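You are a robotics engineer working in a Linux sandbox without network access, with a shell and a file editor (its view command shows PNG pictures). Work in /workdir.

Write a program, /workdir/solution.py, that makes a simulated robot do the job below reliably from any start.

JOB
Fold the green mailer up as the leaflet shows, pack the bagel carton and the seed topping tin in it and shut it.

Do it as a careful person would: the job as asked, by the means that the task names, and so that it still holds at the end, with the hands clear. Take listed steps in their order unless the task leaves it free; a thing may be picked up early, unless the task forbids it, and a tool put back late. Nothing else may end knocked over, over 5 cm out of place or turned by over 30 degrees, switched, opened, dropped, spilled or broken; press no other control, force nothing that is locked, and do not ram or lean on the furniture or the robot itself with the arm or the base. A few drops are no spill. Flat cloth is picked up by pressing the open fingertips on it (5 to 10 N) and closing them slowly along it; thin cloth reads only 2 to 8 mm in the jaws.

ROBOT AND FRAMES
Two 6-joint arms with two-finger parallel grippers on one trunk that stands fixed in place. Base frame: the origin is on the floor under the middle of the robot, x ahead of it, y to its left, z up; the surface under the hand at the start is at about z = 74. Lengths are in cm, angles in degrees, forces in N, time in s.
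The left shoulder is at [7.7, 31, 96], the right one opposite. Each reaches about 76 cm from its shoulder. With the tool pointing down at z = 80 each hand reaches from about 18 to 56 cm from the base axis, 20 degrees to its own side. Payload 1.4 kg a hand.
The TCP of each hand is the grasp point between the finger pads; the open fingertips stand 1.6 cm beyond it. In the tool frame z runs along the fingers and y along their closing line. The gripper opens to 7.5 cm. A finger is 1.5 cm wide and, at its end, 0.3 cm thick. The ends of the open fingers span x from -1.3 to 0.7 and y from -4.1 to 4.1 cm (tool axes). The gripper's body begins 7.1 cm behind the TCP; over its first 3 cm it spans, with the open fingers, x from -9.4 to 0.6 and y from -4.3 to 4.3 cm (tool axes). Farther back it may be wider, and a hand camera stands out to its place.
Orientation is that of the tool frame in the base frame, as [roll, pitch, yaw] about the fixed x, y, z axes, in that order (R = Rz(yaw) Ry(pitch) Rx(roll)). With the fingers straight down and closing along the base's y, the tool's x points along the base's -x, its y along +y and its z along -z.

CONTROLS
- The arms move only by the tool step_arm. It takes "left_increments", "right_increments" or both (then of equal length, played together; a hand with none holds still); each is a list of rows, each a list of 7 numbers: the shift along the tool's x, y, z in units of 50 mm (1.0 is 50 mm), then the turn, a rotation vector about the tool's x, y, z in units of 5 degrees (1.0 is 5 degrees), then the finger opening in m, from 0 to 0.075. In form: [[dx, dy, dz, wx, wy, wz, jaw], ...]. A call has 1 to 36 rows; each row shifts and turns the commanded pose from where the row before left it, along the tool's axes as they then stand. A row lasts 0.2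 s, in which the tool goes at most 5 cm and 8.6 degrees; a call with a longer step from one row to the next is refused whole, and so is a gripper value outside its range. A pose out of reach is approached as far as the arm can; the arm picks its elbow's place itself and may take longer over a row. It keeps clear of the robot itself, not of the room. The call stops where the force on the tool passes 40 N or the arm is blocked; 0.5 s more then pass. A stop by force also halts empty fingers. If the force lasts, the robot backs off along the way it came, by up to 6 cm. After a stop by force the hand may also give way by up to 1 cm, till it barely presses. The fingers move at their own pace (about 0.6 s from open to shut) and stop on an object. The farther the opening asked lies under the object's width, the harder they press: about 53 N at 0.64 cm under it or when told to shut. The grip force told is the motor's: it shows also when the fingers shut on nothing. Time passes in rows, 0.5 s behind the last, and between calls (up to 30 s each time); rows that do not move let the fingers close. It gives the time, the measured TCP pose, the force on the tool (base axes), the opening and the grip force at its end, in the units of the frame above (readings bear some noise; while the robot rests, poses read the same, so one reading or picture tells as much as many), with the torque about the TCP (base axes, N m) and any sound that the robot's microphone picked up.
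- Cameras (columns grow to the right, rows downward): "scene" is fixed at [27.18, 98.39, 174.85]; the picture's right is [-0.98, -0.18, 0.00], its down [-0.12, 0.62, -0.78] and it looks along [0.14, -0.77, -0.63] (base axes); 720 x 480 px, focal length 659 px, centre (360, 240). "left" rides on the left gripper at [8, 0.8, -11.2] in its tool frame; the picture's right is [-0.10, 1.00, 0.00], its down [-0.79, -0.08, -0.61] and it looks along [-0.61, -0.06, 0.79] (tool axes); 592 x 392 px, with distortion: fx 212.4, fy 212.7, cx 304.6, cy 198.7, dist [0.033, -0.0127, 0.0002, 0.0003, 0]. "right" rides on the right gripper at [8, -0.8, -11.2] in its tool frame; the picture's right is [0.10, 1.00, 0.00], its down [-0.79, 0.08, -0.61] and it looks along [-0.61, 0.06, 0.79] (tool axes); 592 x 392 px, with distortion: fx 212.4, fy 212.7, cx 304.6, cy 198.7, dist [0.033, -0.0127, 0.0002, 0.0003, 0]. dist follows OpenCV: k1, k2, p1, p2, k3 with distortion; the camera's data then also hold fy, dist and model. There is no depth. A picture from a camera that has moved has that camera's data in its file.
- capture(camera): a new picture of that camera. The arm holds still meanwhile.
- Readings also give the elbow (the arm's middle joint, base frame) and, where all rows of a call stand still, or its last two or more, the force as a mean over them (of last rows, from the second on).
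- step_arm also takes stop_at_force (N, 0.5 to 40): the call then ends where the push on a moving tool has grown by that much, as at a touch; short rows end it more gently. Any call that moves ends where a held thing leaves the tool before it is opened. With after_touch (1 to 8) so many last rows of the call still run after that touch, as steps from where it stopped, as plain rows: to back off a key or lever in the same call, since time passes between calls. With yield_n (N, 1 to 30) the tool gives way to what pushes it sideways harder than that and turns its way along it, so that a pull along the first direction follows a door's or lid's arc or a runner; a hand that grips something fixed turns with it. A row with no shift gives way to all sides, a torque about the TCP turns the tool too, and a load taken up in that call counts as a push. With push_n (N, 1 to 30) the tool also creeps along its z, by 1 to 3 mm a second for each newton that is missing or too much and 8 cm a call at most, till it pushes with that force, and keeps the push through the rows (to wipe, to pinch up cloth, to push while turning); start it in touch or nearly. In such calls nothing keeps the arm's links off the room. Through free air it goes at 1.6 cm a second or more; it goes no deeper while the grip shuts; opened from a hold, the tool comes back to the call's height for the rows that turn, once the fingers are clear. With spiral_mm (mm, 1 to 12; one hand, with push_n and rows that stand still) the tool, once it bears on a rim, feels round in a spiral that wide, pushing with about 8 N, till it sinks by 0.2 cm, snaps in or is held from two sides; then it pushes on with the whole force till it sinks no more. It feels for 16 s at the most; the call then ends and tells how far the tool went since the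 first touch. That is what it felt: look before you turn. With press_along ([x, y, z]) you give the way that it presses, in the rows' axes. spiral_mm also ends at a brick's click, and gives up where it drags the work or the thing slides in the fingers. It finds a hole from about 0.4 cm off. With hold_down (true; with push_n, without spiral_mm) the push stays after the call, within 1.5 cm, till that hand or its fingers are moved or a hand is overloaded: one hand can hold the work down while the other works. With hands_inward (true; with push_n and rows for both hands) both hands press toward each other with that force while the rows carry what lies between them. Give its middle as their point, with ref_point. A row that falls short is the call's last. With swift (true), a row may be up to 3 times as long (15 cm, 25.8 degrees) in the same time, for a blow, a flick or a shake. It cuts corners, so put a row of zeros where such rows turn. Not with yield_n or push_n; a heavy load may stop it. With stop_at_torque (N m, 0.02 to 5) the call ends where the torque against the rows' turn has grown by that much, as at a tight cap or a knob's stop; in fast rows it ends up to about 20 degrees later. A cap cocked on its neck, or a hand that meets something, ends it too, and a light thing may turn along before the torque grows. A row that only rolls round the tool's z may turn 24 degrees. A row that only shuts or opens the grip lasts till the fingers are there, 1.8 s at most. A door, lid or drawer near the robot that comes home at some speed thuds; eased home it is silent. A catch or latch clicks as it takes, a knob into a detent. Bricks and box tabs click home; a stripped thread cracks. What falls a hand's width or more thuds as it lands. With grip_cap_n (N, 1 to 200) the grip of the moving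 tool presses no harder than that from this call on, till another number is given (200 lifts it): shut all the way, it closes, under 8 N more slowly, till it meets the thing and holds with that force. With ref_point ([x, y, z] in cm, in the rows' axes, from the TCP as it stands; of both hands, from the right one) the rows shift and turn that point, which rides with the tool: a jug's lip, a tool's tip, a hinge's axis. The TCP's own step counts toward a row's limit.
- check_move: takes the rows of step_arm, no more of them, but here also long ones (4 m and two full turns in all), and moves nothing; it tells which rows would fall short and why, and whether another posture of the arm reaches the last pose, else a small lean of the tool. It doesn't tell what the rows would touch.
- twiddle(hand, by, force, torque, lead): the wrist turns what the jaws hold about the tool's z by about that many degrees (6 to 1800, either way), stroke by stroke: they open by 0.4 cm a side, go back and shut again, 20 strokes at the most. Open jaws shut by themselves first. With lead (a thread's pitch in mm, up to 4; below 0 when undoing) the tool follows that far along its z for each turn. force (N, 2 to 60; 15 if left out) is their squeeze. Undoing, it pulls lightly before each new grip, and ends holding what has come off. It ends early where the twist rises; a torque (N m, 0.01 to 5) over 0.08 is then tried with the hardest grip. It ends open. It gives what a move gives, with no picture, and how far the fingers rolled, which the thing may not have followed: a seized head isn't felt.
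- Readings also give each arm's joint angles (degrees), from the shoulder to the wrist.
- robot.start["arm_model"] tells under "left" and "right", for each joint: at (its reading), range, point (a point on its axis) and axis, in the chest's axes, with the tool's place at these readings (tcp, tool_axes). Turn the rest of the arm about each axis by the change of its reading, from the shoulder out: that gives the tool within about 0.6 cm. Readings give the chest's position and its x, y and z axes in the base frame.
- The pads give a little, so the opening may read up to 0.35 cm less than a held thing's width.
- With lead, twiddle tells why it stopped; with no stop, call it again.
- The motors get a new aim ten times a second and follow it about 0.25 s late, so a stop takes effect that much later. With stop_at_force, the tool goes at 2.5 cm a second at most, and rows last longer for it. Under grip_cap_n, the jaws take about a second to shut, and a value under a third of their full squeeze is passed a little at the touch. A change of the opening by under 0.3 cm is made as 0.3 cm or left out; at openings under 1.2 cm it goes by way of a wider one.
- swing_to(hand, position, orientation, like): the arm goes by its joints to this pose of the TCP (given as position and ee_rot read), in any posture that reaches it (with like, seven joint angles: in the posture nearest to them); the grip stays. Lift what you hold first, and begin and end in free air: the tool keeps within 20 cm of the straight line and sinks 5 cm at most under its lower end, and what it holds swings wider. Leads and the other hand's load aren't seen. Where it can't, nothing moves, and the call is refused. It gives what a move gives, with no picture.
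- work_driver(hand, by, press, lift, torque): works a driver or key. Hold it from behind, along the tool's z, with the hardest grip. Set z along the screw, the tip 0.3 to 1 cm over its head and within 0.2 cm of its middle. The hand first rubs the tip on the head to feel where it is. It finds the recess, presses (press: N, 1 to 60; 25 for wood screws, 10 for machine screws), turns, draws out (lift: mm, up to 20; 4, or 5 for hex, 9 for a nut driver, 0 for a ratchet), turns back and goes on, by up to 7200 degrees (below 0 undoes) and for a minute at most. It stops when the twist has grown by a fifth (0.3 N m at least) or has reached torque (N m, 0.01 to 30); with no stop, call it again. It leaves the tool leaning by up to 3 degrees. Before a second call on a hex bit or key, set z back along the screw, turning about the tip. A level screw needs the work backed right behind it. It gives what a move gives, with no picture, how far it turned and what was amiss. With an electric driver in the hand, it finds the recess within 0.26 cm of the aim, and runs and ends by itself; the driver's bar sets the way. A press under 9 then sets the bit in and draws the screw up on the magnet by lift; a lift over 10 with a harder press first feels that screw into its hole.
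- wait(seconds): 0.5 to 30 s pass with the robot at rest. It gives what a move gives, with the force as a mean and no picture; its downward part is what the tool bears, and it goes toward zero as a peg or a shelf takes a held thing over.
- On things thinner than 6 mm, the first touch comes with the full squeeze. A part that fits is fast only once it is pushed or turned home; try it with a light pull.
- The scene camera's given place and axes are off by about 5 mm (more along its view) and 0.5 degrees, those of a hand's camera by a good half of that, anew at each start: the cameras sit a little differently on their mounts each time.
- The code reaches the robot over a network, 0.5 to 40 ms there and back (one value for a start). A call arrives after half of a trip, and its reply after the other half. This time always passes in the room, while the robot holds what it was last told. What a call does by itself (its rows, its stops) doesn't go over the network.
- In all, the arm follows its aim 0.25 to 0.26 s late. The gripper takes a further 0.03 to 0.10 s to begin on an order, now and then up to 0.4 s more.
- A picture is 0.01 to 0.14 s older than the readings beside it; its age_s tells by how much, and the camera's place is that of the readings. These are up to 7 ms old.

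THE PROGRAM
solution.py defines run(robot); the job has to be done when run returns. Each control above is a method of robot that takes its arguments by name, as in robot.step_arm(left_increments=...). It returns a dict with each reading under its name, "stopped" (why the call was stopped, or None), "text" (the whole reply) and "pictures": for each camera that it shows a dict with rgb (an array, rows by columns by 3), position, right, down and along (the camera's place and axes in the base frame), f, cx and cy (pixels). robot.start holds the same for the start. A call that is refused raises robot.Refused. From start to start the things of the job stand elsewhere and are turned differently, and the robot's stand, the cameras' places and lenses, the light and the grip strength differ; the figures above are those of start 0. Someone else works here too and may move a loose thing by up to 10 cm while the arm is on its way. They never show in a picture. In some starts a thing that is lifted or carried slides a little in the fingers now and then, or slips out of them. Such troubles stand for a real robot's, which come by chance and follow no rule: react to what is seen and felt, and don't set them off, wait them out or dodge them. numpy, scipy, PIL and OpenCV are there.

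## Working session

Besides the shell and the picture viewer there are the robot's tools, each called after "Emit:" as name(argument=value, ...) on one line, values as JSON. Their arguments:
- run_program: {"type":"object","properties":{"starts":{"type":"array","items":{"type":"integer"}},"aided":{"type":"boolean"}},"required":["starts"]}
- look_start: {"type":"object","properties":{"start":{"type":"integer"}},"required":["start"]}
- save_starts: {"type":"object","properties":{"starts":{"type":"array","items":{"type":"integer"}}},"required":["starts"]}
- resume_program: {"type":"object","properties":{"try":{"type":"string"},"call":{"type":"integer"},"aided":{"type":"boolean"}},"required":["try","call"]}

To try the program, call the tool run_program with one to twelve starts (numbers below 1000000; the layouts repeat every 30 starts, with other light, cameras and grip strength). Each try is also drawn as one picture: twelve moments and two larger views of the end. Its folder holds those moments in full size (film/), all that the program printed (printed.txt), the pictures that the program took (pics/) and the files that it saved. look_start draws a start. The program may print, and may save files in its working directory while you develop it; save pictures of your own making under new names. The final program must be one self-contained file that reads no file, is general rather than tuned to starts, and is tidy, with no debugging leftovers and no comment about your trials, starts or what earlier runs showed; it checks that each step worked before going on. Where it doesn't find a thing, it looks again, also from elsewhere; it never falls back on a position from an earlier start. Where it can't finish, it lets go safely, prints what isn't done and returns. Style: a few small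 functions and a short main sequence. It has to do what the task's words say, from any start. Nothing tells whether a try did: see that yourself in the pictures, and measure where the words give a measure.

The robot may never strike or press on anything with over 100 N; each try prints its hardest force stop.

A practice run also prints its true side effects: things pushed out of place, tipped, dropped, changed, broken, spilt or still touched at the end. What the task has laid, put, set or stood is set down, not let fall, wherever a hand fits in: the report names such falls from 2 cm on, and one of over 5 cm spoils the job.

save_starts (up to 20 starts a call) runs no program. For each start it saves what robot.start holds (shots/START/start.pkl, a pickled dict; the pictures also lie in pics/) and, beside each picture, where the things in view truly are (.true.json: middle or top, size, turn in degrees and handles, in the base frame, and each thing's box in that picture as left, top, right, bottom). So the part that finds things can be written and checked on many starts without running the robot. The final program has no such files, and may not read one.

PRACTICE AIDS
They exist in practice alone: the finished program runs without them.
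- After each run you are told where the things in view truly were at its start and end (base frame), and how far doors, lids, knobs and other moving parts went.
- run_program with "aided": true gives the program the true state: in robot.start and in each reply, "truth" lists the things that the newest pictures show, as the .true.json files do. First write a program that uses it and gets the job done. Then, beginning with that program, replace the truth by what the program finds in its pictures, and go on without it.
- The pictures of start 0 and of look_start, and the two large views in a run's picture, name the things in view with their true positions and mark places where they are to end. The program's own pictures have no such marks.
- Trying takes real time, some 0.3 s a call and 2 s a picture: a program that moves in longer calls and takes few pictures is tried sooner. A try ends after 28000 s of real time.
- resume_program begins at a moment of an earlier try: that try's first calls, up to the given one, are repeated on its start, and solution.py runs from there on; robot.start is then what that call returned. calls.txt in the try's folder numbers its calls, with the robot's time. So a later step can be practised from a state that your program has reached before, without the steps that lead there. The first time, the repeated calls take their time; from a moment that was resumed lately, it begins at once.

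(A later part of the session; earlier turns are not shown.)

```bash
cd /workdir && cat src/f_place.py src/g_fold.py
```

```text
# ---------------------------------------------------------------- bringing the blank before the robot

def hub_of(state):
    """The middle of the smallest circle round the flat blank."""
    origin, axes = place_of(state)
    return origin + axes @ (4.8 * Y)


def reach_out(arm, tip):
    """Tool axes for a fingertip place, leaning out as far as the reach calls for."""
    return arm.facing(tip, np.clip(2.3 * (np.linalg.norm((tip - arm.points[0])[:2]) - 42), 8, 48))


def stand_back(hands, *arms):
    """Takes the hands to the sides, out of the scene camera's way."""
    tips = {arm: np.array([24, -arm.sign * 46, TABLE + 18]) for arm in arms}
    hands.play({arm: hands.swing(arm, tip, arm.facing(tip, 10)) for arm, tip in tips.items()})


def survey(bench, views):
    """Looks at the flat blank in several postures, which tells the errors of the arms and cameras."""
    hands, middle = bench.hands, np.clip(place_of(bench.state)[0], [37, -7, 0], [44, 7, 99])
    for dx, dy, up, pitch, roll in [(-8, 22, 14, 25, 0), (4, 24, 10, 10, 60), (0, 16, 12, 35, -50), (-10, 16, 8, 15, 10)]:
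        tips = {arm: middle + [dx, -arm.sign * dy, up] for arm in hands.arms}
        hands.play({arm: hands.swing(arm, tip, arm.facing(tip, pitch, roll * arm.sign), 0) for arm, tip in tips.items()})
        views = views + [bench.eyes.take(arm.side) for arm in hands.arms]
    bench.state = bench.eyes.calibrate(views, bench.state)
    compare(bench)  # dev
    return views


def table_edge(views):
    """How far ahead the table begins: where the plans of these views change to its colour."""
    votes, ahead = np.zeros(45), np.arange(45) > 21
    for view in views:
        rgb, card = (view.plan(image, 0, 1.0)[50:110, 40:85] for image in (view.rgb, view.vote))
        bright = rgb.sum(-1) + 30
        warmth, bare = (rgb[..., 0] - rgb[..., 2]) / bright, card < -0.9
        if (bare & ahead).any():
            top = (np.abs(warmth - np.median(warmth[bare & ahead])) < 0.03) & (bright > 0.6 * np.median(bright[bare & ahead]))
            votes += (bare * (2 * top - 1)).sum(0)
    return CORNER[0] + 40.5 + np.cumsum(votes)[:25].argmin()


def working_state(views, state):
    """Where the blank is to lie: square before the robot, between the table's edge and the leaflet's green print."""
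    green, shape = np.uint8(views[0].plan(views[0].vote, 0, 1.0) > 0.5), Shape(state)
    green[cv2.dilate(shape.draw(shape.points[:, :2] - CORNER, green.shape), np.ones((7, 7))) > 0] = 0
    x, y = (np.argwhere(cv2.erode(green, np.ones((2, 2))).T) + CORNER).T
    leaflet = x[(x > 58) & (np.abs(y) < 18)].min(initial=90)
    note('edge', table_edge(views), 'leaflet', leaflet)  # dev
    return flat(max(table_edge(views) + 10, np.clip(leaflet - 31.8, 35, 38.5)), 0, -90)


def room_for_items(state, goal):
    """A plan of how far each place is from the blank's way to its goal and from the work at its sides."""
    taken = np.zeros((160, 160), np.uint8)
    for k in np.linspace(0, 1, 6):
        shape = Shape(state)
        taken |= shape.draw((shape.points + k * (hub_of(goal) - hub_of(state)))[:, :2] - CORNER, taken.shape)
    shape = Shape(flat(goal[0], 2.5, -48))
    taken |= shape.draw(shape.points[:, :2] - CORNER, taken.shape)
    x, y = np.meshgrid(*np.arange(160) + CORNER[:, None])
    taken |= (np.hypot(x - hub_of(goal)[0] + 1, y) < 26) | ((np.abs(x - goal[0]) < 6) & (np.abs(y) < 28))
    room = cv2.distanceTransform(1 - taken, cv2.DIST_L2, 5)
    return room, room * (np.abs(x - goal[0] - 3) < 7) * (np.abs(y) < 45)


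def touch_down(tip, r, force):
    return [(tip + Z, r), (tip, r), *[(tip, r, 0, -k * force * Z) for k in (0, 0.3, 0.6, 1)]]


def slide(bench, shift, spin):
    """Presses a fingertip of each hand on the flat blank, and shifts and turns it about its hub."""
    hands, state, ways = bench.hands, bench.state, {}
    press = 11 if abs(spin) > 20 or np.linalg.norm(shift) > 5 else 6
    for arm in hands.arms:
        tips = np.array([hub_of(state) + k * shift + turn(Z, state[2] + k * spin) @ (-2.8 * Y) + CARD * Z
                         + turn(Z, (k - 0.5) * spin) @ (-arm.sign * 11.5 * Y) for k in np.linspace(0, 1, 7)])
        pulls = np.vstack([0 * Z, unit(np.diff(tips, axis=0)) / 2])
        ways[arm] = [(tip, reach_out(arm, tip), 0, press * (pull - Z)) for tip, pull in zip(tips, pulls)]
    hands.play({arm: hands.swing(arm, way[0][0] + 5 * Z, way[0][1], 0) for arm, way in ways.items()})
    hands.play({arm: hands.line(arm, touch_down(*way[0][:2], press) + way, 1.2) for arm, way in ways.items()})
    for arm in hands.arms:
        tip, r = arm.pose()
        ways[arm] = [(tip, r, 0, -press * Z), (tip + 0.5 * Z, r), (tip + 6 * Z, r), (tip + 12 * Z - 6 * arm.sign * Y, r, 7)]
    hands.play({arm: hands.line(arm, way) for arm, way in ways.items()})


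def find_blank(bench):
    """Finds the flat blank wherever it lies, in the scene camera and the hands' cameras together."""
    views = [bench.eyes.take(name) for name in ("scene", "left", "right")]
    guess = spot(views, flat(45, 0, 0), range(-180, 180, 4))
    bench.state = fit(views, guess, np.r_[2, 2, 5, np.full(len(guess) - 3, 1e-3)], [view.play for view in views], (2.5, 1.5, 0.8, 0.4))[0]
    compare(bench)  # dev


def bring(bench, goal):
    """Slides the blank to its goal.  It lags the fingers by a third, and is turned a little nearer to the robot."""
    def misses():
        spin = wrap(goal[2] - bench.state[2])
        return hub_of(goal) - hub_of(bench.state) - 2 * X * (abs(spin) > 25), spin
    for _ in until(lambda: np.all(np.abs(np.r_[misses()]) < [1, 1.5, 1, 3]), 16, "the blank does not slide"):
        shift, spin = misses()
        far = np.linalg.norm(shift)
        slide(bench, unit(shift) * min(1.4 * far, 13), np.clip(1.5 * spin, -75, 75) * (far < 7))
        find_blank(bench)


def lay_out(bench, items):
    """Finds everything, clears the items out of the way and lays the blank square before the robot."""
    hands = bench.hands
    stand_back(hands, *hands.arms)
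    scene = bench.eyes.take("scene")
    bench.state = spot([scene], flat(45, 0, 0), range(-180, 180, 4))
    goal = working_state(survey(bench, [scene]), bench.state)
    bench.home = np.array([min(goal[0], max(goal[0] - 2.8, 39)), 0, -90])
    note('goal', goal[:3])  # dev
    room, parking = room_for_items(bench.state, goal)
    stand_back(hands, *hands.arms)
    for item in items:
        search(bench, item)
        if sample(room, item.pose[None, :2] - CORNER)[0] < item.radius + 1.5:
            park(bench, item, parking)
    find_blank(bench)
    bring(bench, goal)
    stand_back(hands, *hands.arms)
    survey(bench, [bench.eyes.take("scene")])
    for arm in hands.arms:
        bench.aside(arm, 1)

# ---------------------------------------------------------------- ears, front wall and back wall

class Flap:
    """A panel that lies flat: a point on its crease, the way it points (X or -Y) and its length."""

    def __init__(self, u, v, out, length, **style):
        self.crease, self.out, self.length = np.array([u, v, 0.0]), out, length
        self.style = dict(dict(finger=-1) if out[0] else dict(finger=1, roll=90), **style)

    def at(self, angle, beyond=0, up=0, push=0, down=0, lift=0, **style):
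        """A point by the panel's free edge when it stands at an angle, with forces along it, down and across it."""
        ray, onward = (self.out * np.cos(a * RAD) + Z * np.sin(a * RAD) for a in (angle, angle + 90))
        return (*(self.crease + (self.length + beyond) * ray + up * Z), dict(force=lift * onward - push * ray - down * Z, **style))


def pinch(hands, arm, what, cap=200):
    if hands.grip(arm, 0, cap) < 0.1:
        raise Trouble(f"the fingers have missed the {what}")


def peel(bench, arm, flap):
    """Lifts a flat ear by friction on its edge, far enough for it to stay ajar."""
    at = flap.at
    bench.go(arm, at(0, 1.2, 3, lean=10), at(0, 1.0, 1), at(0, 0.9, 0.4), at(0, 0.8), at(0, 0.7, down=2), at(0, 0.3, push=1, down=2),
             at(0, push=2, down=2), at(0, push=4, down=2), at(0, push=4, down=1), jaw=7, **flap.style)
    bench.go(arm, at(2, push=4, lean=10), at(7, push=4), at(15, push=4, lean=6), at(25, push=4, lean=0), at(35, push=3, lean=-5),
             at(42, push=3, lean=-8), at(42, 1.0), at(30, 2.0, lean=5), jaw=7, **flap.style)


def fold_over(bench, arm, flap):
    """Gets under an ear that is ajar and presses it right over, so that it springs back to upright."""
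    at = flap.at
    bench.go(arm, at(15, 2, lean=32), at(0, 1.3, 1), at(0, 0.8, 0.4), at(0, 0.2, 0.4), at(1, -0.2, 0.4), at(8, -0.6, 0.2), at(20, -1.0),
             *[at(angle, -1.4) for angle in range(35, 156, 20)], at(165, -1.4, 0.2), at(171, -1.4, 0.2, down=2), at(171, -1.4, 0.1, down=5), **flap.style)
    bench.go(arm, at(150, -1.4, lean=32), at(120, -1.2), at(90, -0.8), at(70, 0), at(70, 3), **flap.style)


def stand_back_ear(bench, arm, other):
    """Creases an ear of the back wall, so that it stands up as a handle."""
    name, ear = arm.side + " back ear", Flap(EAR, 8.7, X, 4.95, pitch=10 + bench.stretch())

    def stands():
        bench.go(arm, (16, 10, 7), lean=10, pitch=ear.style["pitch"], jaw=7)
        bench.look(arm, at=[name])
        return bench.angle(name) > 55
    bench.go(other, (5, 2, 9), lean=30, roll=90, jaw=7)
    bench.press(other, 5, 2, 18, lean=30, roll=90)
    for _ in until(stands, 6, f"the {name} does not stand"):
        if bench.angle(name) < 11:
            peel(bench, arm, ear)
        else:
            fold_over(bench, arm, ear)
            bench.expect({name: 90})
            bench.rise(arm, 2)
    bench.expect({name: 90})
    bench.aside(arm, 2)
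    bench.aside(other, 8)


def loosen_front_wall(bench):
    """Holds the front wall down and lifts the rest by the standing back ear, which leaves the wall ajar.
    It is set down askew, which gives a hand room between the wall and the robot."""
    left, right = bench.hands.arms
    bench.press(left, 5, -7.8, 20, jaw=2.4, lean=20, roll=90)
    grasp, pitch = (EAR, 8.2, 2.2), 18 + bench.stretch()
    bench.go(right, (EAR, 7.5, 9), grasp, pitch=pitch, jaw=4.5)
    pinch(bench.hands, right, "right back ear", 12)
    lifts = [(*grasp, dict(fold=raised(FRONT, -a), pitch=pitch - a / 2, force=f * Z))
             for a, f in ((5, 1), (15, 2), (35, 2), (62, 2), (62, 2), (28, 0), (15, 0), (4, 0), (0, 0))]
    bench.go(right, *lifts[:6])
    bench.go(left, (5, -8.2, 0.5), (6, -9, 3), (15, -8, 7), jaw=2.4, lean=20, roll=90)
    bench.state[:3] = bench.home + [0.4 * max(39 - bench.home[0], 0), 2.5, 42]
    bench.go(right, *lifts[5:], speed=2)
    bench.hands.grip(right, 4)
    bench.aside(right, 6)
    bench.aside(left, 3)


def crease_front_wall(bench):
    """Pushes the front wall, which is ajar, up and right over, so that it springs back to upright."""
    left, right = bench.hands.arms
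    front = Flap(7, FRONT, -Y, 6.05, lean=0, pitch=23)
    at = front.at
    bench.go(left, (2, 6.4, 10), lean=30, roll=90, jaw=7)
    bench.press(left, 2, 6.4, 22, lean=30, roll=90)
    bench.go(right, (14, -9, 9, dict(pitch=8)), at(35, 1.6, pitch=23), at(15, 0.7), at(6, 0.4), at(18, 0, -1.3),
             *[at(angle, 0, -1.3, lift=lift, push=0.5) for angle, lift in ((25, 1), (35, 2), (45, 3), (60, 3))], **front.style)
    bench.push(right, at(75, 0, -1.3, lift=4, push=0.5), *[at(angle, -1.2, lift=4, lean=angle / 4 - 17) for angle in range(90, 151, 15)],
               at(160, -1.2, 0.2, lift=4), **front.style)
    bench.go(right, at(150, -1.2, lean=20), at(120, -1.2), at(90, -0.8, lean=5), at(70, 0), at(70, 3), **front.style)
    bench.aside(right, 2)
    bench.aside(left, 9)


def stand_front_wall(bench):
    for _ in until(lambda: bench.measure("front") > 81.5, 6, "the front wall does not stand"):
        if bench.angle("front") < 17 or bench.state[2] < -65:
            loosen_front_wall(bench)
            bench.expect({"front": 25})
        else:
            crease_front_wall(bench)
            bench.expect({"front": 82, "left front ear": -18, "right front ear": -18})


def square_up(bench):
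    """Slides the mailer by its front wall back to where the hands reach all of it."""
    right = bench.hands.right
    hold, style = (3, FRONT - 0.6, 3.8), dict(lean=15, pitch=5, roll=90)
    for _ in until(lambda: np.all(np.abs(wrap(bench.state[:3] - bench.home)) < [1.5, 3, 5]), 4, "the mailer does not slide"):
        bench.go(right, (*hold[:2], 8.5), hold, jaw=4, **style)
        pinch(bench.hands, right, "front wall")
        bench.state[:3] = bench.home
        bench.go(right, hold, speed=1.5, **style)
        bench.hands.settle(right)
        bench.let_go(right)
        bench.aside(right, 6)
        bench.look(*bench.hands.arms)


def fold_front_ear(bench, arm, other):
    """Sweeps an ear of the standing front wall round and pinches it flat against the wall, which the other hand holds."""
    def at(angle, radius=3.3, w=2.8, **style):
        u, v = polar(radius, angle)
        return EAR + u, FRONT + v, w, style
    name, hold, style = arm.side + " front ear", (5, FRONT - 0.4, 3.8), dict(lean=35, pitch=-5, roll=90, jaw=7, finger=-1)
    square_up(bench)
    for _ in until(lambda: bench.measure(name) > 72, 3, f"the {name} does not stay in"):
        bench.go(other, (*hold[:2], 8.5), hold, (*hold, dict(jaw=0)), hold, hold, (*hold, dict(force=-6 * Z)), (*hold, dict(force=-12 * Z)),
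                 lean=30, pitch=6, roll=90, jaw=4)
        bench.look(arm)
        bench.go(arm, at(-75, 4, 9, jaw=0), at(-75, 4), at(-60), at(-40), at(-20, jaw=2), at(0, jaw=4), at(20, jaw=7),
                 *[at(angle) for angle in range(40, 141, 20)], **style)
        bench.go(arm, at(150, jaw=5), at(160, jaw=3), at(170, jaw=1.5), at(174, jaw=0.8), at(174), at(174), **style)
        bench.go(arm, at(160, jaw=3), at(130, jaw=6), at(90), at(60), at(60, w=9), **style)
        bench.let_go(other)
        bench.aside(other, 6)
        bench.aside(arm, 2)
        bench.expect({name: 90})
    bench.expect({name: 90})


def raise_back_wall(bench):
    """Turns the back wall up by its ears: halfway with the right hand, the rest with the left, which keeps hold."""
    def at(angle, along, out, pitch, down=0):
        return EAR, BACK + along, CARD / 2 + out, dict(fold=raised(BACK, angle), pitch=pitch, force=-down * Z)
    hands, start = bench.hands, bench.measure("back")
    left, right = hands.arms
    bench.go(right, (EAR + 2, 7, 11, dict(pitch=6)), at(start, 3, 8, 5), at(start, 3, 2.8, 5), jaw=4)
    pinch(hands, right, "right back ear")
    bench.go(right, *[at(angle, 3, 2.8, 5, 2) for angle in (*np.linspace(start, 43, 5)[1:], 43)])
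    bench.go(left, (EAR + 2, 4, 12, dict(pitch=6)), at(42, 7.3, 7.8, -38), at(42, 3.3, 2.8, -38), jaw=4)
    pinch(hands, left, "left back ear")
    bench.state[:3] = bench.home = np.array([39.0, 0, -90])
    hands.play({right: bench.rows(right, [at(43, 3, 2.8, 5, 2)] * 2, 1.5), left: bench.rows(left, [at(42, 3.3, 2.8, -38, 2)] * 2, 1.5)})
    bench.let_go(right)
    bench.go(right, (EAR, 2, 9), (18, -3, 12, dict(pitch=30, lean=15, roll=50, jaw=7)), pitch=45, jaw=4)
    bench.go(left, *[at(angle, 3.3, 2.8, -38, 4) for angle in (55, 68, 80, 89, 89)])
    bench.expect({"back": 89})
    bench.look(right, at=["back"])
    if bench.angle("back") < 82:
        raise Trouble("the back wall does not stand")


# ---------------------------------------------------------------- side walls

def roll_side(bench, arm, other, hold, pitch):
    """Raises a side wall and rolls its inner half over the ears.  The other hand pinches the mailer at hold.
    The finger creeps toward the crease at the end, or the tabs would wedge on the floor."""
    side = Flap(SIDE, 0, X, 12.9, lean=45, pitch=25, finger=1)
    at, held = side.at, other.pose()[0]

    def tip_up(degrees):
        bench.go(other, hold, hold, pitch=pitch, fold=(SIDE * X, turn(Y, degrees)), force=-4 * Z * (degrees == 0))

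    def over(angle, lean, jaw=7.4):
        u, w = polar(np.interp(angle, (120, 180, 266), (4.6, 4.9, 3.6)), angle)
        return 8.85 + u, 0, 6.6 + w, dict(lean=lean, pitch=36, jaw=jaw, force=np.array([-w, 0, u]) * 0.6)
    bench.go(arm, at(0, 3, 6), at(0, 2.5, 1), **side.style)
    tip_up(7)
    bench.go(arm, at(0, 1, 0.7), at(0, -0.6, 0.7), at(6, -0.5, 0.3), **side.style)
    tip_up(0)
    bench.go(arm, *[at(angle, -0.4, -1.3 * np.cos(angle * RAD), lift=1) for angle in (20, 32, 45)],
             at(58, -1.3, lift=1, pitch=32, lean=38), at(72, -1.5, lift=1, lean=30, jaw=3), at(86, -1.7, lift=1, lean=24, jaw=7.4),
             at(98, -1.7, lift=1, lean=20), speed=1.5, **side.style)
    bench.state[:2] += (other.pose()[0] - held)[:2]
    bench.go(arm, over(120, 18), over(140, 14), over(160, 10), over(180, 8), speed=0.9, **side.style)
    for _ in until(lambda: 0.6 < arm.width < 1.2, 5, f"the {arm.side} wall has not rolled over"):
        bench.go(arm, over(200, 8, 7), over(222, 5, 5), over(242, 2, 3.4), over(255, 0, 2.4), over(266, 0, 1.6), speed=0.9, **side.style)
        bench.hands.grip(arm, 0)


def leave_side(bench, arm):
    bench.let_go(arm, 2.6)
    bench.go(arm, (EAR, -1.5, 5), (EAR, -3, 9), jaw=2.6, pitch=36)
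    bench.aside(arm, 1)


def lock_side(bench, arm):
    """Strokes the inner half of the rolled wall down between the fingers until both its tabs have clicked."""
    hands = bench.hands

    def locked():
        return hands.heard.count("click") >= 2
    for i in until(locked, 8, f"the {arm.side} wall's tabs have not clicked"):
        bench.let_go(arm, 2)
        bench.go(arm, (EAR, -1.5, 3.8), jaw=2, pitch=24)
        hands.grip(arm, 0)
        hands.grip(arm, 0, 12 + 2 * i)
        with suppress(Trouble):
            for w, share in ((3.7, 0.4), (3.5, 0.7), (3.2, 0.9), (2.8, 1), (2.4, 1), (2, 1), (1.6, 1)):
                bench.go(arm, (EAR, -1.5, w), pitch=24, force=-share * (19 + i) * Z)
                if locked() or arm.pose()[0][2] < TABLE + 1.5 or arm.force[2] > 30:
                    break


def fold_side(bench, arm, other, hold, pitch):
    bench.hands.heard = ""
    roll_side(bench, arm, other, hold, pitch)
    lock_side(bench, arm)
    bench.expect({"front": 89, arm.side + " outer": 90, arm.side + " top": 80, arm.side + " inner": 100})
    leave_side(bench, arm)
    leave_side(bench, other)


def fold_right_side(bench):
    left, right = bench.hands.arms
    for _ in until(lambda: bench.measure("right outer") > 70, 2, "the right wall does not stay up"):
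        raise_back_wall(bench)
        fold_side(bench, right, left, (EAR, 2.9, 3.5), 51)
    bench.expect({"right outer": 90})


def fold_left_side(bench):
    left, right = bench.hands.arms
    for _ in until(lambda: bench.measure("left outer") > 70, 2, "the left wall does not stay up"):
        bench.go(right, (EAR, -3, 9), (EAR, -2, 5), (EAR, 0, 2.6), jaw=3, pitch=36)
        pinch(bench.hands, right, "right wall")
        bench.look(left)
        fold_side(bench, left, right, (EAR, 0, 2.6), 36)
    bench.expect({"left outer": 90})


# ---------------------------------------------------------------- the lid

BESIDE = dict(lean=60, pitch=0, roll=90)


def crease_wing(bench, arm):
    """Sweeps a wing of the standing lid round and pinches it flat against the lid."""
    def at(angle, radius=3.8, **style):
        u, v = polar(radius, angle)
        return WING + u, BACK - v, 13, style
    style = dict(BESIDE, jaw=7, finger=1)
    bench.go(arm, (18, 0, 16, dict(jaw=2)), (18, BACK + 2.5, 14), at(-35, 4.5), at(-15), at(0, jaw=4), at(20, jaw=7), speed=2.5, **style)
    bench.go(arm, *[at(angle) for angle in range(40, 141, 20)], at(150, jaw=5), at(160, jaw=3), at(170, jaw=1.5), at(174, jaw=1.2),
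             speed=1, **style)
    bench.hands.grip(arm, 0)


def fold_wings(bench):
    """Each hand holds the lid while the other creases the wing on its side."""
    hands, names = bench.hands, ("left wing", "right wing")
    left, right = hands.arms
    square_up(bench)
    for _ in until(lambda: bench.measure(*names) > 88, 3, "the lid's wings do not stay in"):
        bench.go(left, (18, 0, 16), (18, BACK, 15), (10, BACK + 0.2, 14), (5, BACK + 0.2, 13), jaw=5, **BESIDE)
        pinch(hands, left, "lid")
        bench.look(right)
        crease_wing(bench, right)
        hands.grip(left, 4)
        bench.go(left, (10, BACK, 14), (18, BACK, 15), jaw=4, **BESIDE)
        bench.expect({"right wing": 170})
        bench.look(left)
        crease_wing(bench, left)
        for arm in (right, left):
            hands.grip(arm, 2.5)
            bench.go(arm, (4.6, BACK - 1.5, 13, dict(jaw=5)), (6, BACK - 2.5, 13, dict(jaw=7.4)), (9, BACK - 2.5, 13), (14, BACK - 2.5, 14),
                     speed=1.5, **BESIDE)
            bench.aside(arm, 1)
        bench.expect(dict.fromkeys(names, 102))


def on_lid(lid, tuck, along, out=0.0, u=2, **style):
    """A point on the tuck flap, or before its crease on the lid, with the creases at these angles."""
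    w, v = np.sum([polar(LID + min(along, 0), lid), polar(max(along, 0), lid + tuck), polar(out, lid + tuck - 90)], 0)
    return u, BACK - v, CARD / 2 + WALL + w, style


def crease_tuck(bench, arm):
    """Pinches the tuck flap and turns it forward, bending the lid back to give the wrist room."""
    def at(lid, tuck, along=3.8):
        return on_lid(lid, tuck, along, over=max(lid + tuck, 3))
    style = dict(lean=25, roll=90)
    bench.go(arm, (16, 0, 24), (4, BACK - 0.5, 25), at(0, 0), over=10, jaw=4, speed=3, **style)
    pinch(bench.hands, arm, "tuck flap")
    bench.go(arm, at(-10, 25), at(-25, 55), at(-42, 85), *[at(-58, 113)] * 6, at(-40, 85), at(-24, 62), speed=1.5, **style)
    bench.hands.grip(arm, 3)
    bench.go(arm, at(-24, 62, 8), jaw=3, **style)


def tuck_in(bench, arm):
    """Straddles the corner of lid and tuck flap and leads the flap into the tray."""
    def at(lid, tuck, over, push, along=3.8, out=0.15, **style):
        w, v = np.add(polar(push, lid + tuck + 90), polar(np.clip(lid / 20, 0, 2.5), lid + 90))
        return on_lid(max(lid, bench.angle("lid")), tuck, along, out, over=over, force=np.array([0, -v, w]), **style)
    style = dict(lean=20, roll=90, jaw=7, finger=1, speed=0.7)
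    bench.go(arm, at(-22, 50, 25, 0, 6, 4), **dict(style, speed=3))
    bench.go(arm, at(-22, 60, 25, 0, 4.5, 1.5), at(-18, 62, 22, 0), at(-8, 72, 16, 1), at(-2, 85, 10, 2), **style)
    bench.push(arm, at(2, 98, 7, 3), at(6, 108, 6, 4), at(9, 110, 6, 4, jaw=4.3), at(18, 112, 13, 4, lean=16), at(30, 113, 22, 4.5, lean=12),
               at(42, 114, 28, 4.5), at(52, 114, 34, 4.5), at(59, 114, 36, 4.5), at(66, 112, 32, 4.5), at(72, 108, 26, 4), **style)


def press_lid(bench, arm):
    """Presses the lid down until the fingertip's height shows that it is home."""
    style = dict(lean=12, roll=90, over=5, jaw=7.4, finger=-1, speed=1)
    bench.go(arm, *[on_lid(lid, 0, -4, 0.15, force=-2 * Z) for lid in (77, 77, 83)], **style)
    for i in until(lambda: arm.pose()[0][2] < TABLE + 6.45, 4, "the lid does not go home"):
        bench.go(arm, on_lid(90, 0, -4, force=-(6 + 4 * i) * Z), **style)
    bench.go(arm, on_lid(90, 0, -4, 1), on_lid(90, 0, -4, 8), **style)


def shut_lid(bench):
    """The left hand holds the mailer down by its wall while the right one tucks the flap in."""
    left, right = bench.hands.arms
    for _ in until(lambda: bench.measure("lid") > 74, 3, "the lid does not stay shut"):
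        if bench.angle("lid") < 15:
            square_up(bench)
        bench.go(left, (16, -3, 11), (8.9, -0.5, 9), (8.9, -0.5, 7.2), *[(8.9, -0.5, 6.7, dict(force=-f * Z)) for f in (4, 10, 16, 16)],
                 lean=38, pitch=8)
        bench.look(right)
        if bench.angle("tuck") < 30:
            crease_tuck(bench, right)
            bench.expect({"lid": -22, "tuck": 90})
        tuck_in(bench, right)
        bench.go(left, (8.9, -0.5, 6.8), (11, -1, 10), (18, -1, 12), lean=38, pitch=8)
        press_lid(bench, right)
        bench.aside(right, 1)
        bench.aside(left, 1)
        bench.expect({"lid": 90})
```

```bash
cd /workdir && cat src/h_main.py src/xr.py; cat mk.sh brief.sh tmp/ed.py
```

```text
# ---------------------------------------------------------------- the job

def let_all_go(bench):
    """Sets down what the hands hold and takes them clear."""
    hands = bench.hands
    for arm in hands.arms:
        with suppress(Trouble):
            tip, r = arm.pose()
            if arm.jaw == 0 and arm.width > 4:
                hands.play({arm: hands.line(arm, [(np.r_[tip[:2], TABLE + 1], r)], 1)}, stop_at_force=10)
        with suppress(Trouble):
            bench.let_go(arm, np.clip(arm.width + 0.8, 5, 7.5))
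            bench.rise(arm, 12)
    for arm in hands.arms:
        with suppress(Trouble):
            stand_back(hands, arm) if bench.home is None else bench.aside(arm, 1)


def attempt(bench, step, *arguments):
    """Does a step; after a trouble it lets go, looks at the mailer anew and starts the step again."""
    for i in range(4):
        try:
            if i and bench.home is not None:
                bench.look(*bench.hands.arms)
            step(bench, *arguments)
            return True
        except Trouble as trouble:
            print("Trouble:", trouble)
            note("TROUBLE", trouble, DEV['n'])  # dev
            if DEV.get('strict'): return False  # dev
            let_all_go(bench)
    return False


def run(robot):
    hands = Hands(robot)
    bench = Bench(hands, Eyes(hands))
    left, right = hands.arms
    carton, tin = Item("bagel carton", (11.8, 5.6, 2.2), "left"), Item("seed topping tin", (5.4, 5.4, 1.7), "right")
    bench, left, right = resume(robot, bench, carton, tin)  # dev
    steps = {"laying the blank out": (lay_out, (carton, tin)),
             "the left back ear": (stand_back_ear, left, right),
             "the right back ear": (stand_back_ear, right, left),
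             "the front wall": (stand_front_wall,),
             "the right front ear": (fold_front_ear, right, left),
             "the left front ear": (fold_front_ear, left, right),
             "the back and right walls": (fold_right_side,),
             "the left wall": (fold_left_side,),
             "packing the carton": (pack, carton, CARD),
             "packing the tin": (pack, tin, CARD + carton.size[2]),
             "the lid's wings": (fold_wings,),
             "shutting the lid": (shut_lid,)}
    steps = choose(steps)  # dev
    for i, step in enumerate(steps.values()):
        stage(list(steps)[i])  # dev
        if not attempt(bench, *step):
            print("Not done:", ", ".join(list(steps)[i:]))
            return
    print("The mailer is folded, packed and shut.")

KEYS = 'lay lbe rbe front rfe lfe right left carton tin wings shut'.split()
def resume(robot, b, *items):
    DEV['items'] = items; digest(robot.start); DEV['strict'] = STRICT
    if FROM: b = restore(robot, *FROM[:2])
    DEV['bench'] = b; DEV['world'] = not FROM
    if 'custom' in globals(): custom(b, items)
    return b, *b.hands.arms
def choose(steps):
    DEV['keys'] = dict(zip(steps, KEYS)); names = list(steps)[KEYS.index(FROM[2]) if FROM else 0:KEYS.index(UNTIL) + 1]
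    return {k: steps[k] for k in names}
def stage(name):
    name = DEV['keys'][name]; snapshot(); note('STAGE', name, DEV['n']); DEV['world'] = name == 'lay'; slow(DEV['bench'], name in SLOW)
main = run
def run(robot):
    try: main(robot); note('STAGE end', DEV['n'])
    finally: finish()
#!/bin/bash
cd /workdir/src; cat a_head.py b_arm.py c_flat.py dev.py d_bench.py e_items.py f_place.py g_fold.py h_main.py xr.py x1.py > ../solution.py; python3 -m py_compile ../solution.py
#!/bin/bash
# one line a stage for the last N runs: calls, troubles, bad sightings
for d in $(ls -d /workdir/runs/* | sort | tail -${1:-1}); do echo "== $(basename $d): $(grep '^STAGE' $d/log.txt | awk '{if(n)printf "%s:%d ",n,$3-p; n=$2;p=$3} END{print n}')"; grep -E "TROUBLE|MISS|!!|stopped|out of reach|thud" $d/log.txt | sed -e 's/  */ /g' | cut -c1-${2:-210} | head -${3:-12}; tail -3 $d/printed.txt | cut -c1-200; done
def sub(f,a,b,n=1):
    f='/workdir/'+f; s=open(f).read(); assert s.count(a)>=1,(f,a); open(f,'w').write(s.replace(a,b) if n==0 else s.replace(a,b,n))
def between(f,a,b,new):
    f='/workdir/'+f; s=open(f).read(); i=s.index(a); j=s.index(b,i) if b else len(s); open(f,'w').write(s[:i]+new+s[j:])
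A,B,C,D,E,F,G,H=['src/'+n+'.py' for n in 'a_head b_arm c_flat d_bench e_items f_place g_fold h_main'.split()]
```

```bash
cd /workdir && ls runs | tail -8; grep -v more runs/086_start16/log.txt | cut -c1-200 | tail -90
```

```text
084_start9
085_start12
085_start13
085_start14
085_start15
085_start16
085_start17
086_start16

226  R(9.4 0.0 3.3) e(-0.1 -0.1 -0.0) F(-1 0 0) j0.9/57 M(39.6 -0.1 -86)  
227  R(9.3 0.0 3.3) e(-0.1 -0.1 -0.0) F(-2 1 -2) j2.0/1 riw=102 row=89  
228  R(8.7 -1.3 3.8) e(-0.3 0.2 0.0) F(1 -5 -1) j2.0/1 M(39.1 0.2 -89) lbe=90 rbe=89 rfe=89 riw=94 rwt=67  
229  R(8.9 -1.4 3.9) e(-0.1 0.1 0.1) F(0 -1 1) j0.9/40 M(39.1 0.3 -90) rbe=90 rfe=90 riw=111 row=90 rwt=69  
230  R(8.9 -1.4 3.9) e(-0.1 0.1 0.1) F(-2 -2 -0) j0.9/41   
231  R(8.9 -1.4 3.9) e(-0.1 0.1 0.1) F(-0 -0 1) j0.9/40   
232  R(9.0 -1.5 3.8) e(0.0 0.0 0.1) F(-1 1 12) j0.9/41   
233  R(9.1 -1.5 3.8) e(0.1 -0.0 0.3) F(-2 2 17) j0.9/40   
234  R(9.2 -1.5 3.8) e(0.2 -0.0 0.6) F(2 -1 24) j0.9/40   
235  R(9.4 -1.7 3.4) e(0.4 -0.2 0.6) F(2 -1 26) j0.9/41   
236  R(9.4 -1.9 3.3) e(0.4 -0.4 0.9) F(3 -1 27) j0.9/40   
237  R(9.4 -1.9 3.3) e(0.4 -0.4 1.3) F(2 -3 30) j0.9/40   
238  R(9.1 -1.4 3.8) e(-0.4 0.5 0.6) F(2 -3 6) j0.9/41   
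239  R(8.8 -1.4 3.7) e(-0.6 0.5 0.5) F(0 0 4) j2.0/1 rbe=89 rfe=89 riw=97 row=89 rwt=67  
240  R(8.6 -1.4 3.7) e(-0.4 0.1 -0.1) F(-6 6 -2) j2.0/1 riw=95  
241  R(8.9 -1.5 3.7) e(-0.1 -0.0 -0.1) F(-2 3 1) j0.9/56 bw=88 lbe=91 rbe=90 rfe=90 riw=106 row=90 rwt=74  
242  R(8.9 -1.6 3.7) e(-0.1 -0.1 -0.1) F(-1 2 -0) j0.9/56   
243  R(8.9 -1.6 3.7) e(-0.1 -0.1 -0.1) F(-3 2 0) j0.9/17   
244  R(9.0 -1.6 3.7) e(-0.0 -0.1 0.0) F(1 -3 12) j0.9/18 bw=89  
245  R(9.1 -1.6 3.7) e(0.1 -0.1 0.2) F(-1 -1 19) j0.9/17 riw=105 rwt=75  
246  R(9.1 -1.6 3.6) e(0.1 -0.1 0.4) F(-0 -2 23) j0.9/16 fw=88 riw=100 rwt=80  ['heard: click, click']
247  R(8.9 -1.5 3.7) e(-0.2 0.1 0.1) F(-3 1 4) j0.9/17   
248  R(8.9 -1.6 3.7) e(-0.2 0.1 0.1) F(-1 -1 2) j2.6/0 rwt=79  
249  R(9.1 -3.0 9.1) e(0.1 0.1 0.1) F(2 1 -4) j2.6/0   
250  R(9.1 -2.9 10.1) e(-0.0 0.0 0.1) F(1 0 -3) j2.6/0   
251  R(18.9 -1.1 13.9) e(-0.1 -0.1 -0.0) F(-1 -5 -1) j7.0/0 fw=88  
252  L(-8.7 2.9 3.6) e(-0.0 0.1 0.1) F(-4 -1 2) j0.2/56   
253  L(-8.7 2.9 3.7) e(-0.0 0.1 0.1) F(-2 -2 2) j2.6/0 lbe=90  
254  L(-8.9 -3.2 8.8) e(0.1 -0.2 -0.2) F(-1 1 -4) j2.6/0   
255  L(-9.0 -3.4 9.6) e(-0.0 -0.2 -0.2) F(0 1 -3) j2.6/0   
256  L(-19.0 -1.0 13.9) e(0.0 -0.1 -0.1) F(0 -1 -0) j7.0/0 rbe=90 rfe=90 riw=100  
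STAGE left 256
  SEE (39.0 0.4 -90.1) err (-0.14 0.07 -0.09) 498 lo=1/0 
260  R(8.9 -0.0 2.7) e(-0.1 -0.0 0.1) F(0 -2 2) j3.0/0 bw=89 fw=88  
261  R(8.9 0.0 2.7) e(-0.1 0.0 0.1) F(2 -2 1) j0.9/56 riw=101  
262  R(8.9 0.0 2.7) e(-0.1 0.1 0.1) F(3 -3 1) j0.9/56   
  SEE (38.9 0.4 -90.1) err (-0.15 0.10 -0.12) 392  
265  L(-24.7 -0.4 0.9) e(0.0 -0.3 -0.1) F(-1 -1 4) j0.0/41   
266  R(9.3 0.0 2.7) e(0.0 0.0 0.1) F(-2 2 -2) j0.9/56 M(39.2 0.2 -91 tilt7)  
267  L(-21.5 -0.6 1.4) e(0.2 -0.6 -0.2) F(1 -1 -0) j0.0/42   
268  R(9.3 -0.1 2.7) e(0.3 -0.1 0.1) F(4 -4 5) j0.9/56 M(39.0 -0.1 -91) liw=4 low=8 lwt=4  
269  L(-11.0 -0.1 9.9) e(0.2 -0.1 0.1) F(-4 -4 1) j7.4/0 M(39.2 -0.1 -91) lbe=90 lfe=90 liw=10 low=90 lwt=12 rwt=80  
270  L(-8.1 -0.4 5.6) e(-0.5 -0.4 -0.5) F(-4 -3 3) j7.4/0 fw=88 liw=11 lwt=91  
271  L(-8.8 -0.2 3.2) e(0.6 -0.2 0.1) F(2 -1 -0) j1.9/26 M(39.2 0.2 -91) lbe=89 liw=73 low=89 rwt=79  
272  L(-8.8 -0.2 3.2) e(0.6 -0.2 0.2) F(2 0 3) j1.8/54 liw=78 lwt=87  
273  L(-8.8 -0.2 3.2) e(0.6 -0.2 0.2) F(3 -1 3) j1.8/54 liw=79  
274  L(-9.0 -0.8 2.7) e(0.4 -0.8 -0.3) F(6 3 -2) j1.7/14 M(39.2 0.4 -91) lbe=90 liw=91 low=90 lwt=78  
275  L(-9.5 -0.8 2.7) e(-0.1 -0.8 -0.3) F(5 1 -1) j0.9/35 fw=87 liw=110 lwt=70  
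276  L(-9.5 -0.8 2.7) e(-0.1 -0.8 -0.3) F(4 1 -1) j0.9/36   
277  L(-9.3 -0.8 2.7) e(0.1 -0.0 0.0) F(1 -0 -2) j0.9/35   
278  L(-9.3 -0.8 2.7) e(0.1 -0.0 0.0) F(2 2 -1) j2.0/1 lbe=89 lfe=89 liw=102 low=89  
279  L(-8.9 -1.3 3.7) e(0.1 0.2 -0.1) F(1 -2 -2) j2.0/0 liw=94  
280  L(-9.1 -1.5 3.7) e(-0.1 0.0 -0.1) F(-1 -1 -0) j0.8/56 M(39.1 0.3 -91) fw=86 lbe=90 lfe=90 liw=111 low=90 lwt=69  
281  L(-9.1 -1.5 3.7) e(-0.1 0.0 -0.1) F(-3 -2 0) j0.8/56 M(39.1 0.3 -90)  
282  L(-9.1 -1.5 3.7) e(-0.1 0.1 -0.1) F(-3 -2 -0) j0.9/14   
283  L(-9.0 -1.7 3.5) e(0.0 -0.2 -0.2) F(-1 -0 7) j0.9/14 lwt=70  
284  L(-9.0 -1.8 3.4) e(-0.0 -0.3 -0.1) F(-2 -2 14) j0.9/13 liw=110  
285  L(-9.2 -1.9 3.1) e(-0.2 -0.4 -0.1) F(2 1 20) j0.9/15 fw=87 liw=100 lwt=80  ['heard: click, click']
286  L(-9.1 -1.5 3.4) e(0.1 0.4 0.3) F(1 -0 5) j0.9/15 fw=88  
287  L(-9.2 -1.6 3.2) e(-0.1 0.3 0.1) F(2 1 3) j2.6/0 fw=89  
288  L(-9.0 -3.3 8.8) e(0.0 -0.3 -0.2) F(-1 1 -1) j2.6/0   
289  L(-8.9 -3.5 9.7) e(0.1 -0.2 -0.2) F(-0 0 -4) j2.6/0   
290  L(-18.9 -1.2 13.9) e(0.1 -0.2 -0.1) F(1 -1 -1) j7.0/0 bw=89  
291  R(8.5 0.2 2.8) e(-0.1 0.1 0.1) F(2 -2 1) j0.9/56   
292  R(8.5 0.2 2.8) e(-0.1 0.1 0.1) F(3 -2 1) j2.6/0 rwt=78  
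293  R(9.0 -2.9 8.9) e(0.0 0.1 -0.1) F(0 0 -4) j2.6/0   
294  R(9.0 -2.9 9.9) e(-0.1 0.0 -0.0) F(1 0 -3) j2.6/0   
295  R(19.0 -1.0 14.0) e(-0.0 -0.1 0.0) F(-1 -5 -1) j7.0/0 lbe=90 lfe=90 liw=100  
298   right fw=89
  SEE (39.0 0.4 -90.3) err (-0.09 0.12 -0.26) 534 lo=90/90 
STAGE end 298
```

```bash
cd /workdir && grep -n STAGE runs/085_start14/log.txt runs/085_start15/log.txt | tr '\n' ' '; echo; sed -n '/^STAGE shut/,$p' runs/085_start14/log.txt | grep -v more | cut -c1-190 | head -70
```

```text
runs/085_start14/log.txt:1:STAGE lay 0 runs/085_start14/log.txt:50:STAGE lbe 70 runs/085_start14/log.txt:72:STAGE rbe 95 runs/085_start14/log.txt:94:STAGE front 120 runs/085_start14/log.txt:143:STAGE rfe 161 runs/085_start14/log.txt:168:STAGE lfe 192 runs/085_start14/log.txt:182:STAGE right 210 runs/085_start14/log.txt:228:STAGE left 262 runs/085_start14/log.txt:285:STAGE carton 320 runs/085_start14/log.txt:316:STAGE tin 348 runs/085_start14/log.txt:344:STAGE wings 373 runs/085_start14/log.txt:373:STAGE shut 403 runs/085_start14/log.txt:425:STAGE end 448 runs/085_start15/log.txt:1:STAGE lay 0 runs/085_start15/log.txt:46:STAGE lbe 63 runs/085_start15/log.txt:68:STAGE rbe 88 runs/085_start15/log.txt:90:STAGE front 113 runs/085_start15/log.txt:141:STAGE rfe 155 runs/085_start15/log.txt:166:STAGE lfe 186 runs/085_start15/log.txt:180:STAGE right 204 runs/085_start15/log.txt:234:STAGE left 264 runs/085_start15/log.txt:273:STAGE carton 306 runs/085_start15/log.txt:305:STAGE tin 334 runs/085_start15/log.txt:334:STAGE wings 360 runs/085_start15/log.txt:363:STAGE shut 390 runs/085_start15/log.txt:416:STAGE end 435 
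STAGE shut 403
405   left rbe=90
  SEE (38.7 -1.4 -92.9) err (-0.15 -0.02 0.07) 497 lid=0/-1 
407  L(-9.2 -0.9 6.3) e(-0.3 -0.4 -0.4) F(-0 -1 18) j0.0/44   
  SEE (38.8 -1.4 -93.1) err (-0.13 0.02 -0.12) 340  
410  R(2.2 5.7 21.1) e(0.2 0.0 -0.1) F(5 -7 -3) j4.0/0 lwt=81  
411  R(2.2 5.6 21.1) e(0.2 -0.1 -0.1) F(3 -4 0) j0.2/57 tf=2  
412  R(2.2 8.0 19.4) e(0.2 0.2 -0.1) F(1 3 0) j0.2/58 M(39.0 -1.4 -93) bw=88 l=-22 tf=62  
413  R(2.0 7.8 19.4) e(0.0 0.1 -0.1) F(-1 0 -2) j3.0/0 bw=89 fw=90 tf=56  
414  R(2.0 5.1 22.5) e(0.0 -0.0 -0.3) F(-0 2 -3) j3.0/0   
415  R(1.9 13.5 25.2) e(-0.1 -0.1 -0.1) F(7 -11 -6) j7.0/0   
416  R(2.0 5.7 18.5) e(-0.0 -0.1 -0.1) F(4 -9 -1) j7.0/0 bw=91 tf=87  
417  R(2.0 4.9 17.2) e(-0.0 -0.1 -0.1) F(-2 -0 5) j7.0/0 l=3 tf=100  
418  R(2.0 4.6 16.1) e(0.0 0.2 -0.2) F(-2 -0 6) j7.0/0 l=6 tf=112  
419  R(2.1 3.0 15.6) e(0.1 0.4 -0.2) F(-6 6 4) j4.3/0 bw=90 l=10 tf=115  
420  R(2.0 1.4 14.8) e(0.0 0.1 -0.2) F(-4 3 4) j4.3/0 l=20 tf=114  
421  R(2.0 0.0 13.9) e(0.0 0.3 0.1) F(-5 4 3) j4.3/0 bw=91 l=28 tf=115  
422  R(2.0 -1.2 12.4) e(0.0 0.3 0.2) F(-3 3 3) j4.3/0 l=36  
423  R(2.1 -2.2 10.9) e(0.1 0.1 0.1) F(-3 0 3) j4.3/1 M(39.1 -1.4 -92) l=49 tf=110  
424  R(2.0 -2.5 9.8) e(0.0 0.1 0.2) F(0 -1 5) j4.3/1 l=56 tf=111  
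425  R(1.9 -3.0 8.3) e(-0.1 -0.1 0.1) F(6 -6 3) j4.3/2 l=68 tf=105  
426  R(1.8 -2.9 7.5) e(-0.2 0.1 0.6) F(4 -7 7) j4.3/1 bw=90 l=76 tf=101  
427  L(-18.1 -1.2 11.7) e(-0.1 -0.2 -0.3) F(2 -2 -4) j0.0/44 M(39.3 -1.4 -92) tf=100  
428  R(2.2 -4.6 7.4) e(0.2 0.3 0.3) F(1 2 5) j7.5/0 M(36.4 -1.5 -96) fw=88 l=74  
429  R(2.2 -4.7 6.8) e(0.2 0.3 0.7) F(-1 2 13) j7.4/0 fw=89 l=82 tf=96  
430  R(2.2 -4.8 6.8) e(0.2 0.2 0.7) F(-1 3 18) j7.4/0   
431  R(2.3 -4.8 6.8) e(0.3 0.2 0.6) F(-0 2 20) j7.4/0   
432  R(2.5 -5.0 6.6) e(0.5 0.1 0.4) F(0 2 24) j7.4/0   
TROUBLE the lid does not go home 432
433  L(-18.1 -1.2 11.8) e(0.0 -0.0 0.1) F(0 -1 -0) j0.0/44   
434  L(-18.2 -1.1 11.9) e(-0.1 -0.0 0.2) F(1 -3 -2) j5.0/0   
435  L(-18.2 -1.3 23.6) e(-0.0 -0.2 -0.3) F(2 -5 -4) j5.0/0 fw=88  
436  R(2.3 -4.7 6.9) e(-0.2 0.3 0.3) F(1 -0 7) j7.4/0   
437  R(2.2 -4.7 6.9) e(-0.3 0.3 0.3) F(1 1 7) j7.4/0   
438  R(2.2 -4.8 18.6) e(-0.0 -0.2 -0.3) F(2 -0 -5) j7.5/0 fw=89  
439  L(-18.3 -1.3 24.8) e(-0.1 -0.0 0.0) F(2 -2 -2) j5.0/0   
440  L(-19.0 -2.3 13.8) e(-0.1 -0.2 -0.2) F(-1 4 -0) j7.1/0 low=90  
441  R(2.2 -5.0 19.4) e(-0.0 -0.1 -0.2) F(2 -1 -2) j7.5/0   
442  R(18.9 -0.1 13.9) e(-0.1 -0.1 -0.1) F(-1 4 1) j7.0/0 rbe=90  
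443   scene fw=89
  SEE (36.2 -1.5 -95.7) err (-0.18 0.01 0.31) 435 lid=-22/82 tuck=90/96 
  SEE (36.2 -1.5 -95.8) err (-0.18 -0.04 0.24) 575 lid=81/82 tuck=90/96 
STAGE end 448
```

```bash
cd /workdir && sed -n '/^STAGE shut/,$p' runs/085_start17/log.txt | grep -v more | cut -c1-190 | head -60
```

```text
STAGE shut 384
386   left bw=90
  SEE (39.7 -0.7 -91.7) err (-0.17 0.15 0.31) 558 lid=1/-0 
388  L(-9.6 -0.8 6.2) e(-0.7 -0.3 -0.5) F(-0 2 17) j0.0/39   
  SEE (39.7 -0.7 -91.8) err (-0.16 0.19 0.17) 366  
391  R(2.0 5.4 21.2) e(0.0 -0.2 -0.0) F(-0 0 0) j4.0/0   
392  R(2.0 5.4 21.2) e(0.0 -0.3 -0.1) F(3 -5 0) j0.2/50   
393  R(2.0 7.9 19.4) e(-0.0 0.1 -0.0) F(2 1 0) j0.2/50 bw=89 l=-24 tf=63  
394  R(2.0 7.9 19.4) e(-0.0 0.1 -0.1) F(0 0 -2) j3.0/0 l=-22 tf=56  
395  R(2.0 5.1 22.4) e(-0.0 -0.1 -0.4) F(-1 2 -2) j3.0/0   
396  R(1.9 13.4 25.3) e(-0.1 -0.3 0.1) F(6 -11 -5) j7.0/0   
397  R(1.8 5.5 18.5) e(-0.2 -0.2 -0.1) F(5 -9 -2) j7.0/0 bw=91 fw=90 tf=86  
398  R(1.9 4.6 17.1) e(-0.1 -0.3 -0.2) F(-0 -3 4) j7.0/0 l=5 tf=98  
399  R(1.9 4.8 16.3) e(-0.1 0.3 -0.0) F(-3 3 4) j7.0/0 M(39.9 -0.9 -91) l=6 tf=112  
400  R(2.0 3.1 15.7) e(0.0 0.4 -0.1) F(-1 0 4) j4.3/0 bw=90 l=10 tf=115  
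401  R(2.0 1.3 14.9) e(-0.0 -0.1 -0.2) F(-6 5 4) j4.3/0 l=21 llw=102 tf=113  
402  R(2.0 -0.1 14.0) e(0.0 0.1 0.2) F(-5 4 4) j4.3/0 bw=91 l=30  
403  R(2.0 -1.4 12.3) e(0.0 0.0 0.1) F(-4 3 3) j4.3/0 l=38 tf=114  
404  R(2.1 -2.0 11.2) e(0.1 0.2 0.5) F(-5 2 2) j4.3/2 l=45 tf=115  
405  R(2.1 -2.6 9.8) e(0.1 -0.0 0.2) F(0 -1 5) j4.3/1 l=56 tf=113  
406  R(1.9 -2.8 8.5) e(-0.1 -0.0 0.3) F(2 -3 4) j4.3/2 bw=90 l=66 tf=112  
407  R(1.9 -3.1 7.4) e(-0.1 -0.1 0.4) F(4 -7 7) j4.3/2 l=77 tf=102  
408  L(-18.3 -1.0 12.0) e(-0.3 -0.0 -0.0) F(1 -1 -4) j0.0/39 M(40.1 -0.9 -91) fw=89  
409  R(2.2 -4.9 7.4) e(0.2 0.0 0.3) F(-1 1 6) j7.5/0 M(37.4 -1.3 -100) fw=88 l=75 tf=100  
410  R(2.2 -5.2 6.1) e(0.2 -0.2 -0.0) F(3 -1 8) j7.4/0 bw=91 fw=89 l=91 tf=88  
411  R(2.2 -5.1 13.7) e(0.1 -0.1 -0.4) F(-1 -1 -4) j7.4/0   
412  R(2.3 -5.2 14.4) e(0.2 -0.1 -0.3) F(-0 -0 -1) j7.4/0   
413  R(19.4 -0.5 14.0) e(0.3 -0.1 -0.0) F(-1 3 1) j7.1/0   
414  L(-18.5 -1.0 13.0) e(-0.1 -0.0 -0.0) F(1 0 -3) j0.0/39   
415  L(-19.1 -1.6 14.0) e(-0.2 -0.0 -0.0) F(2 8 0) j7.0/0   
  SEE (37.3 -1.2 -99.6) err (-0.13 0.11 0.45) 655 lid=85/91 
STAGE end 418
```

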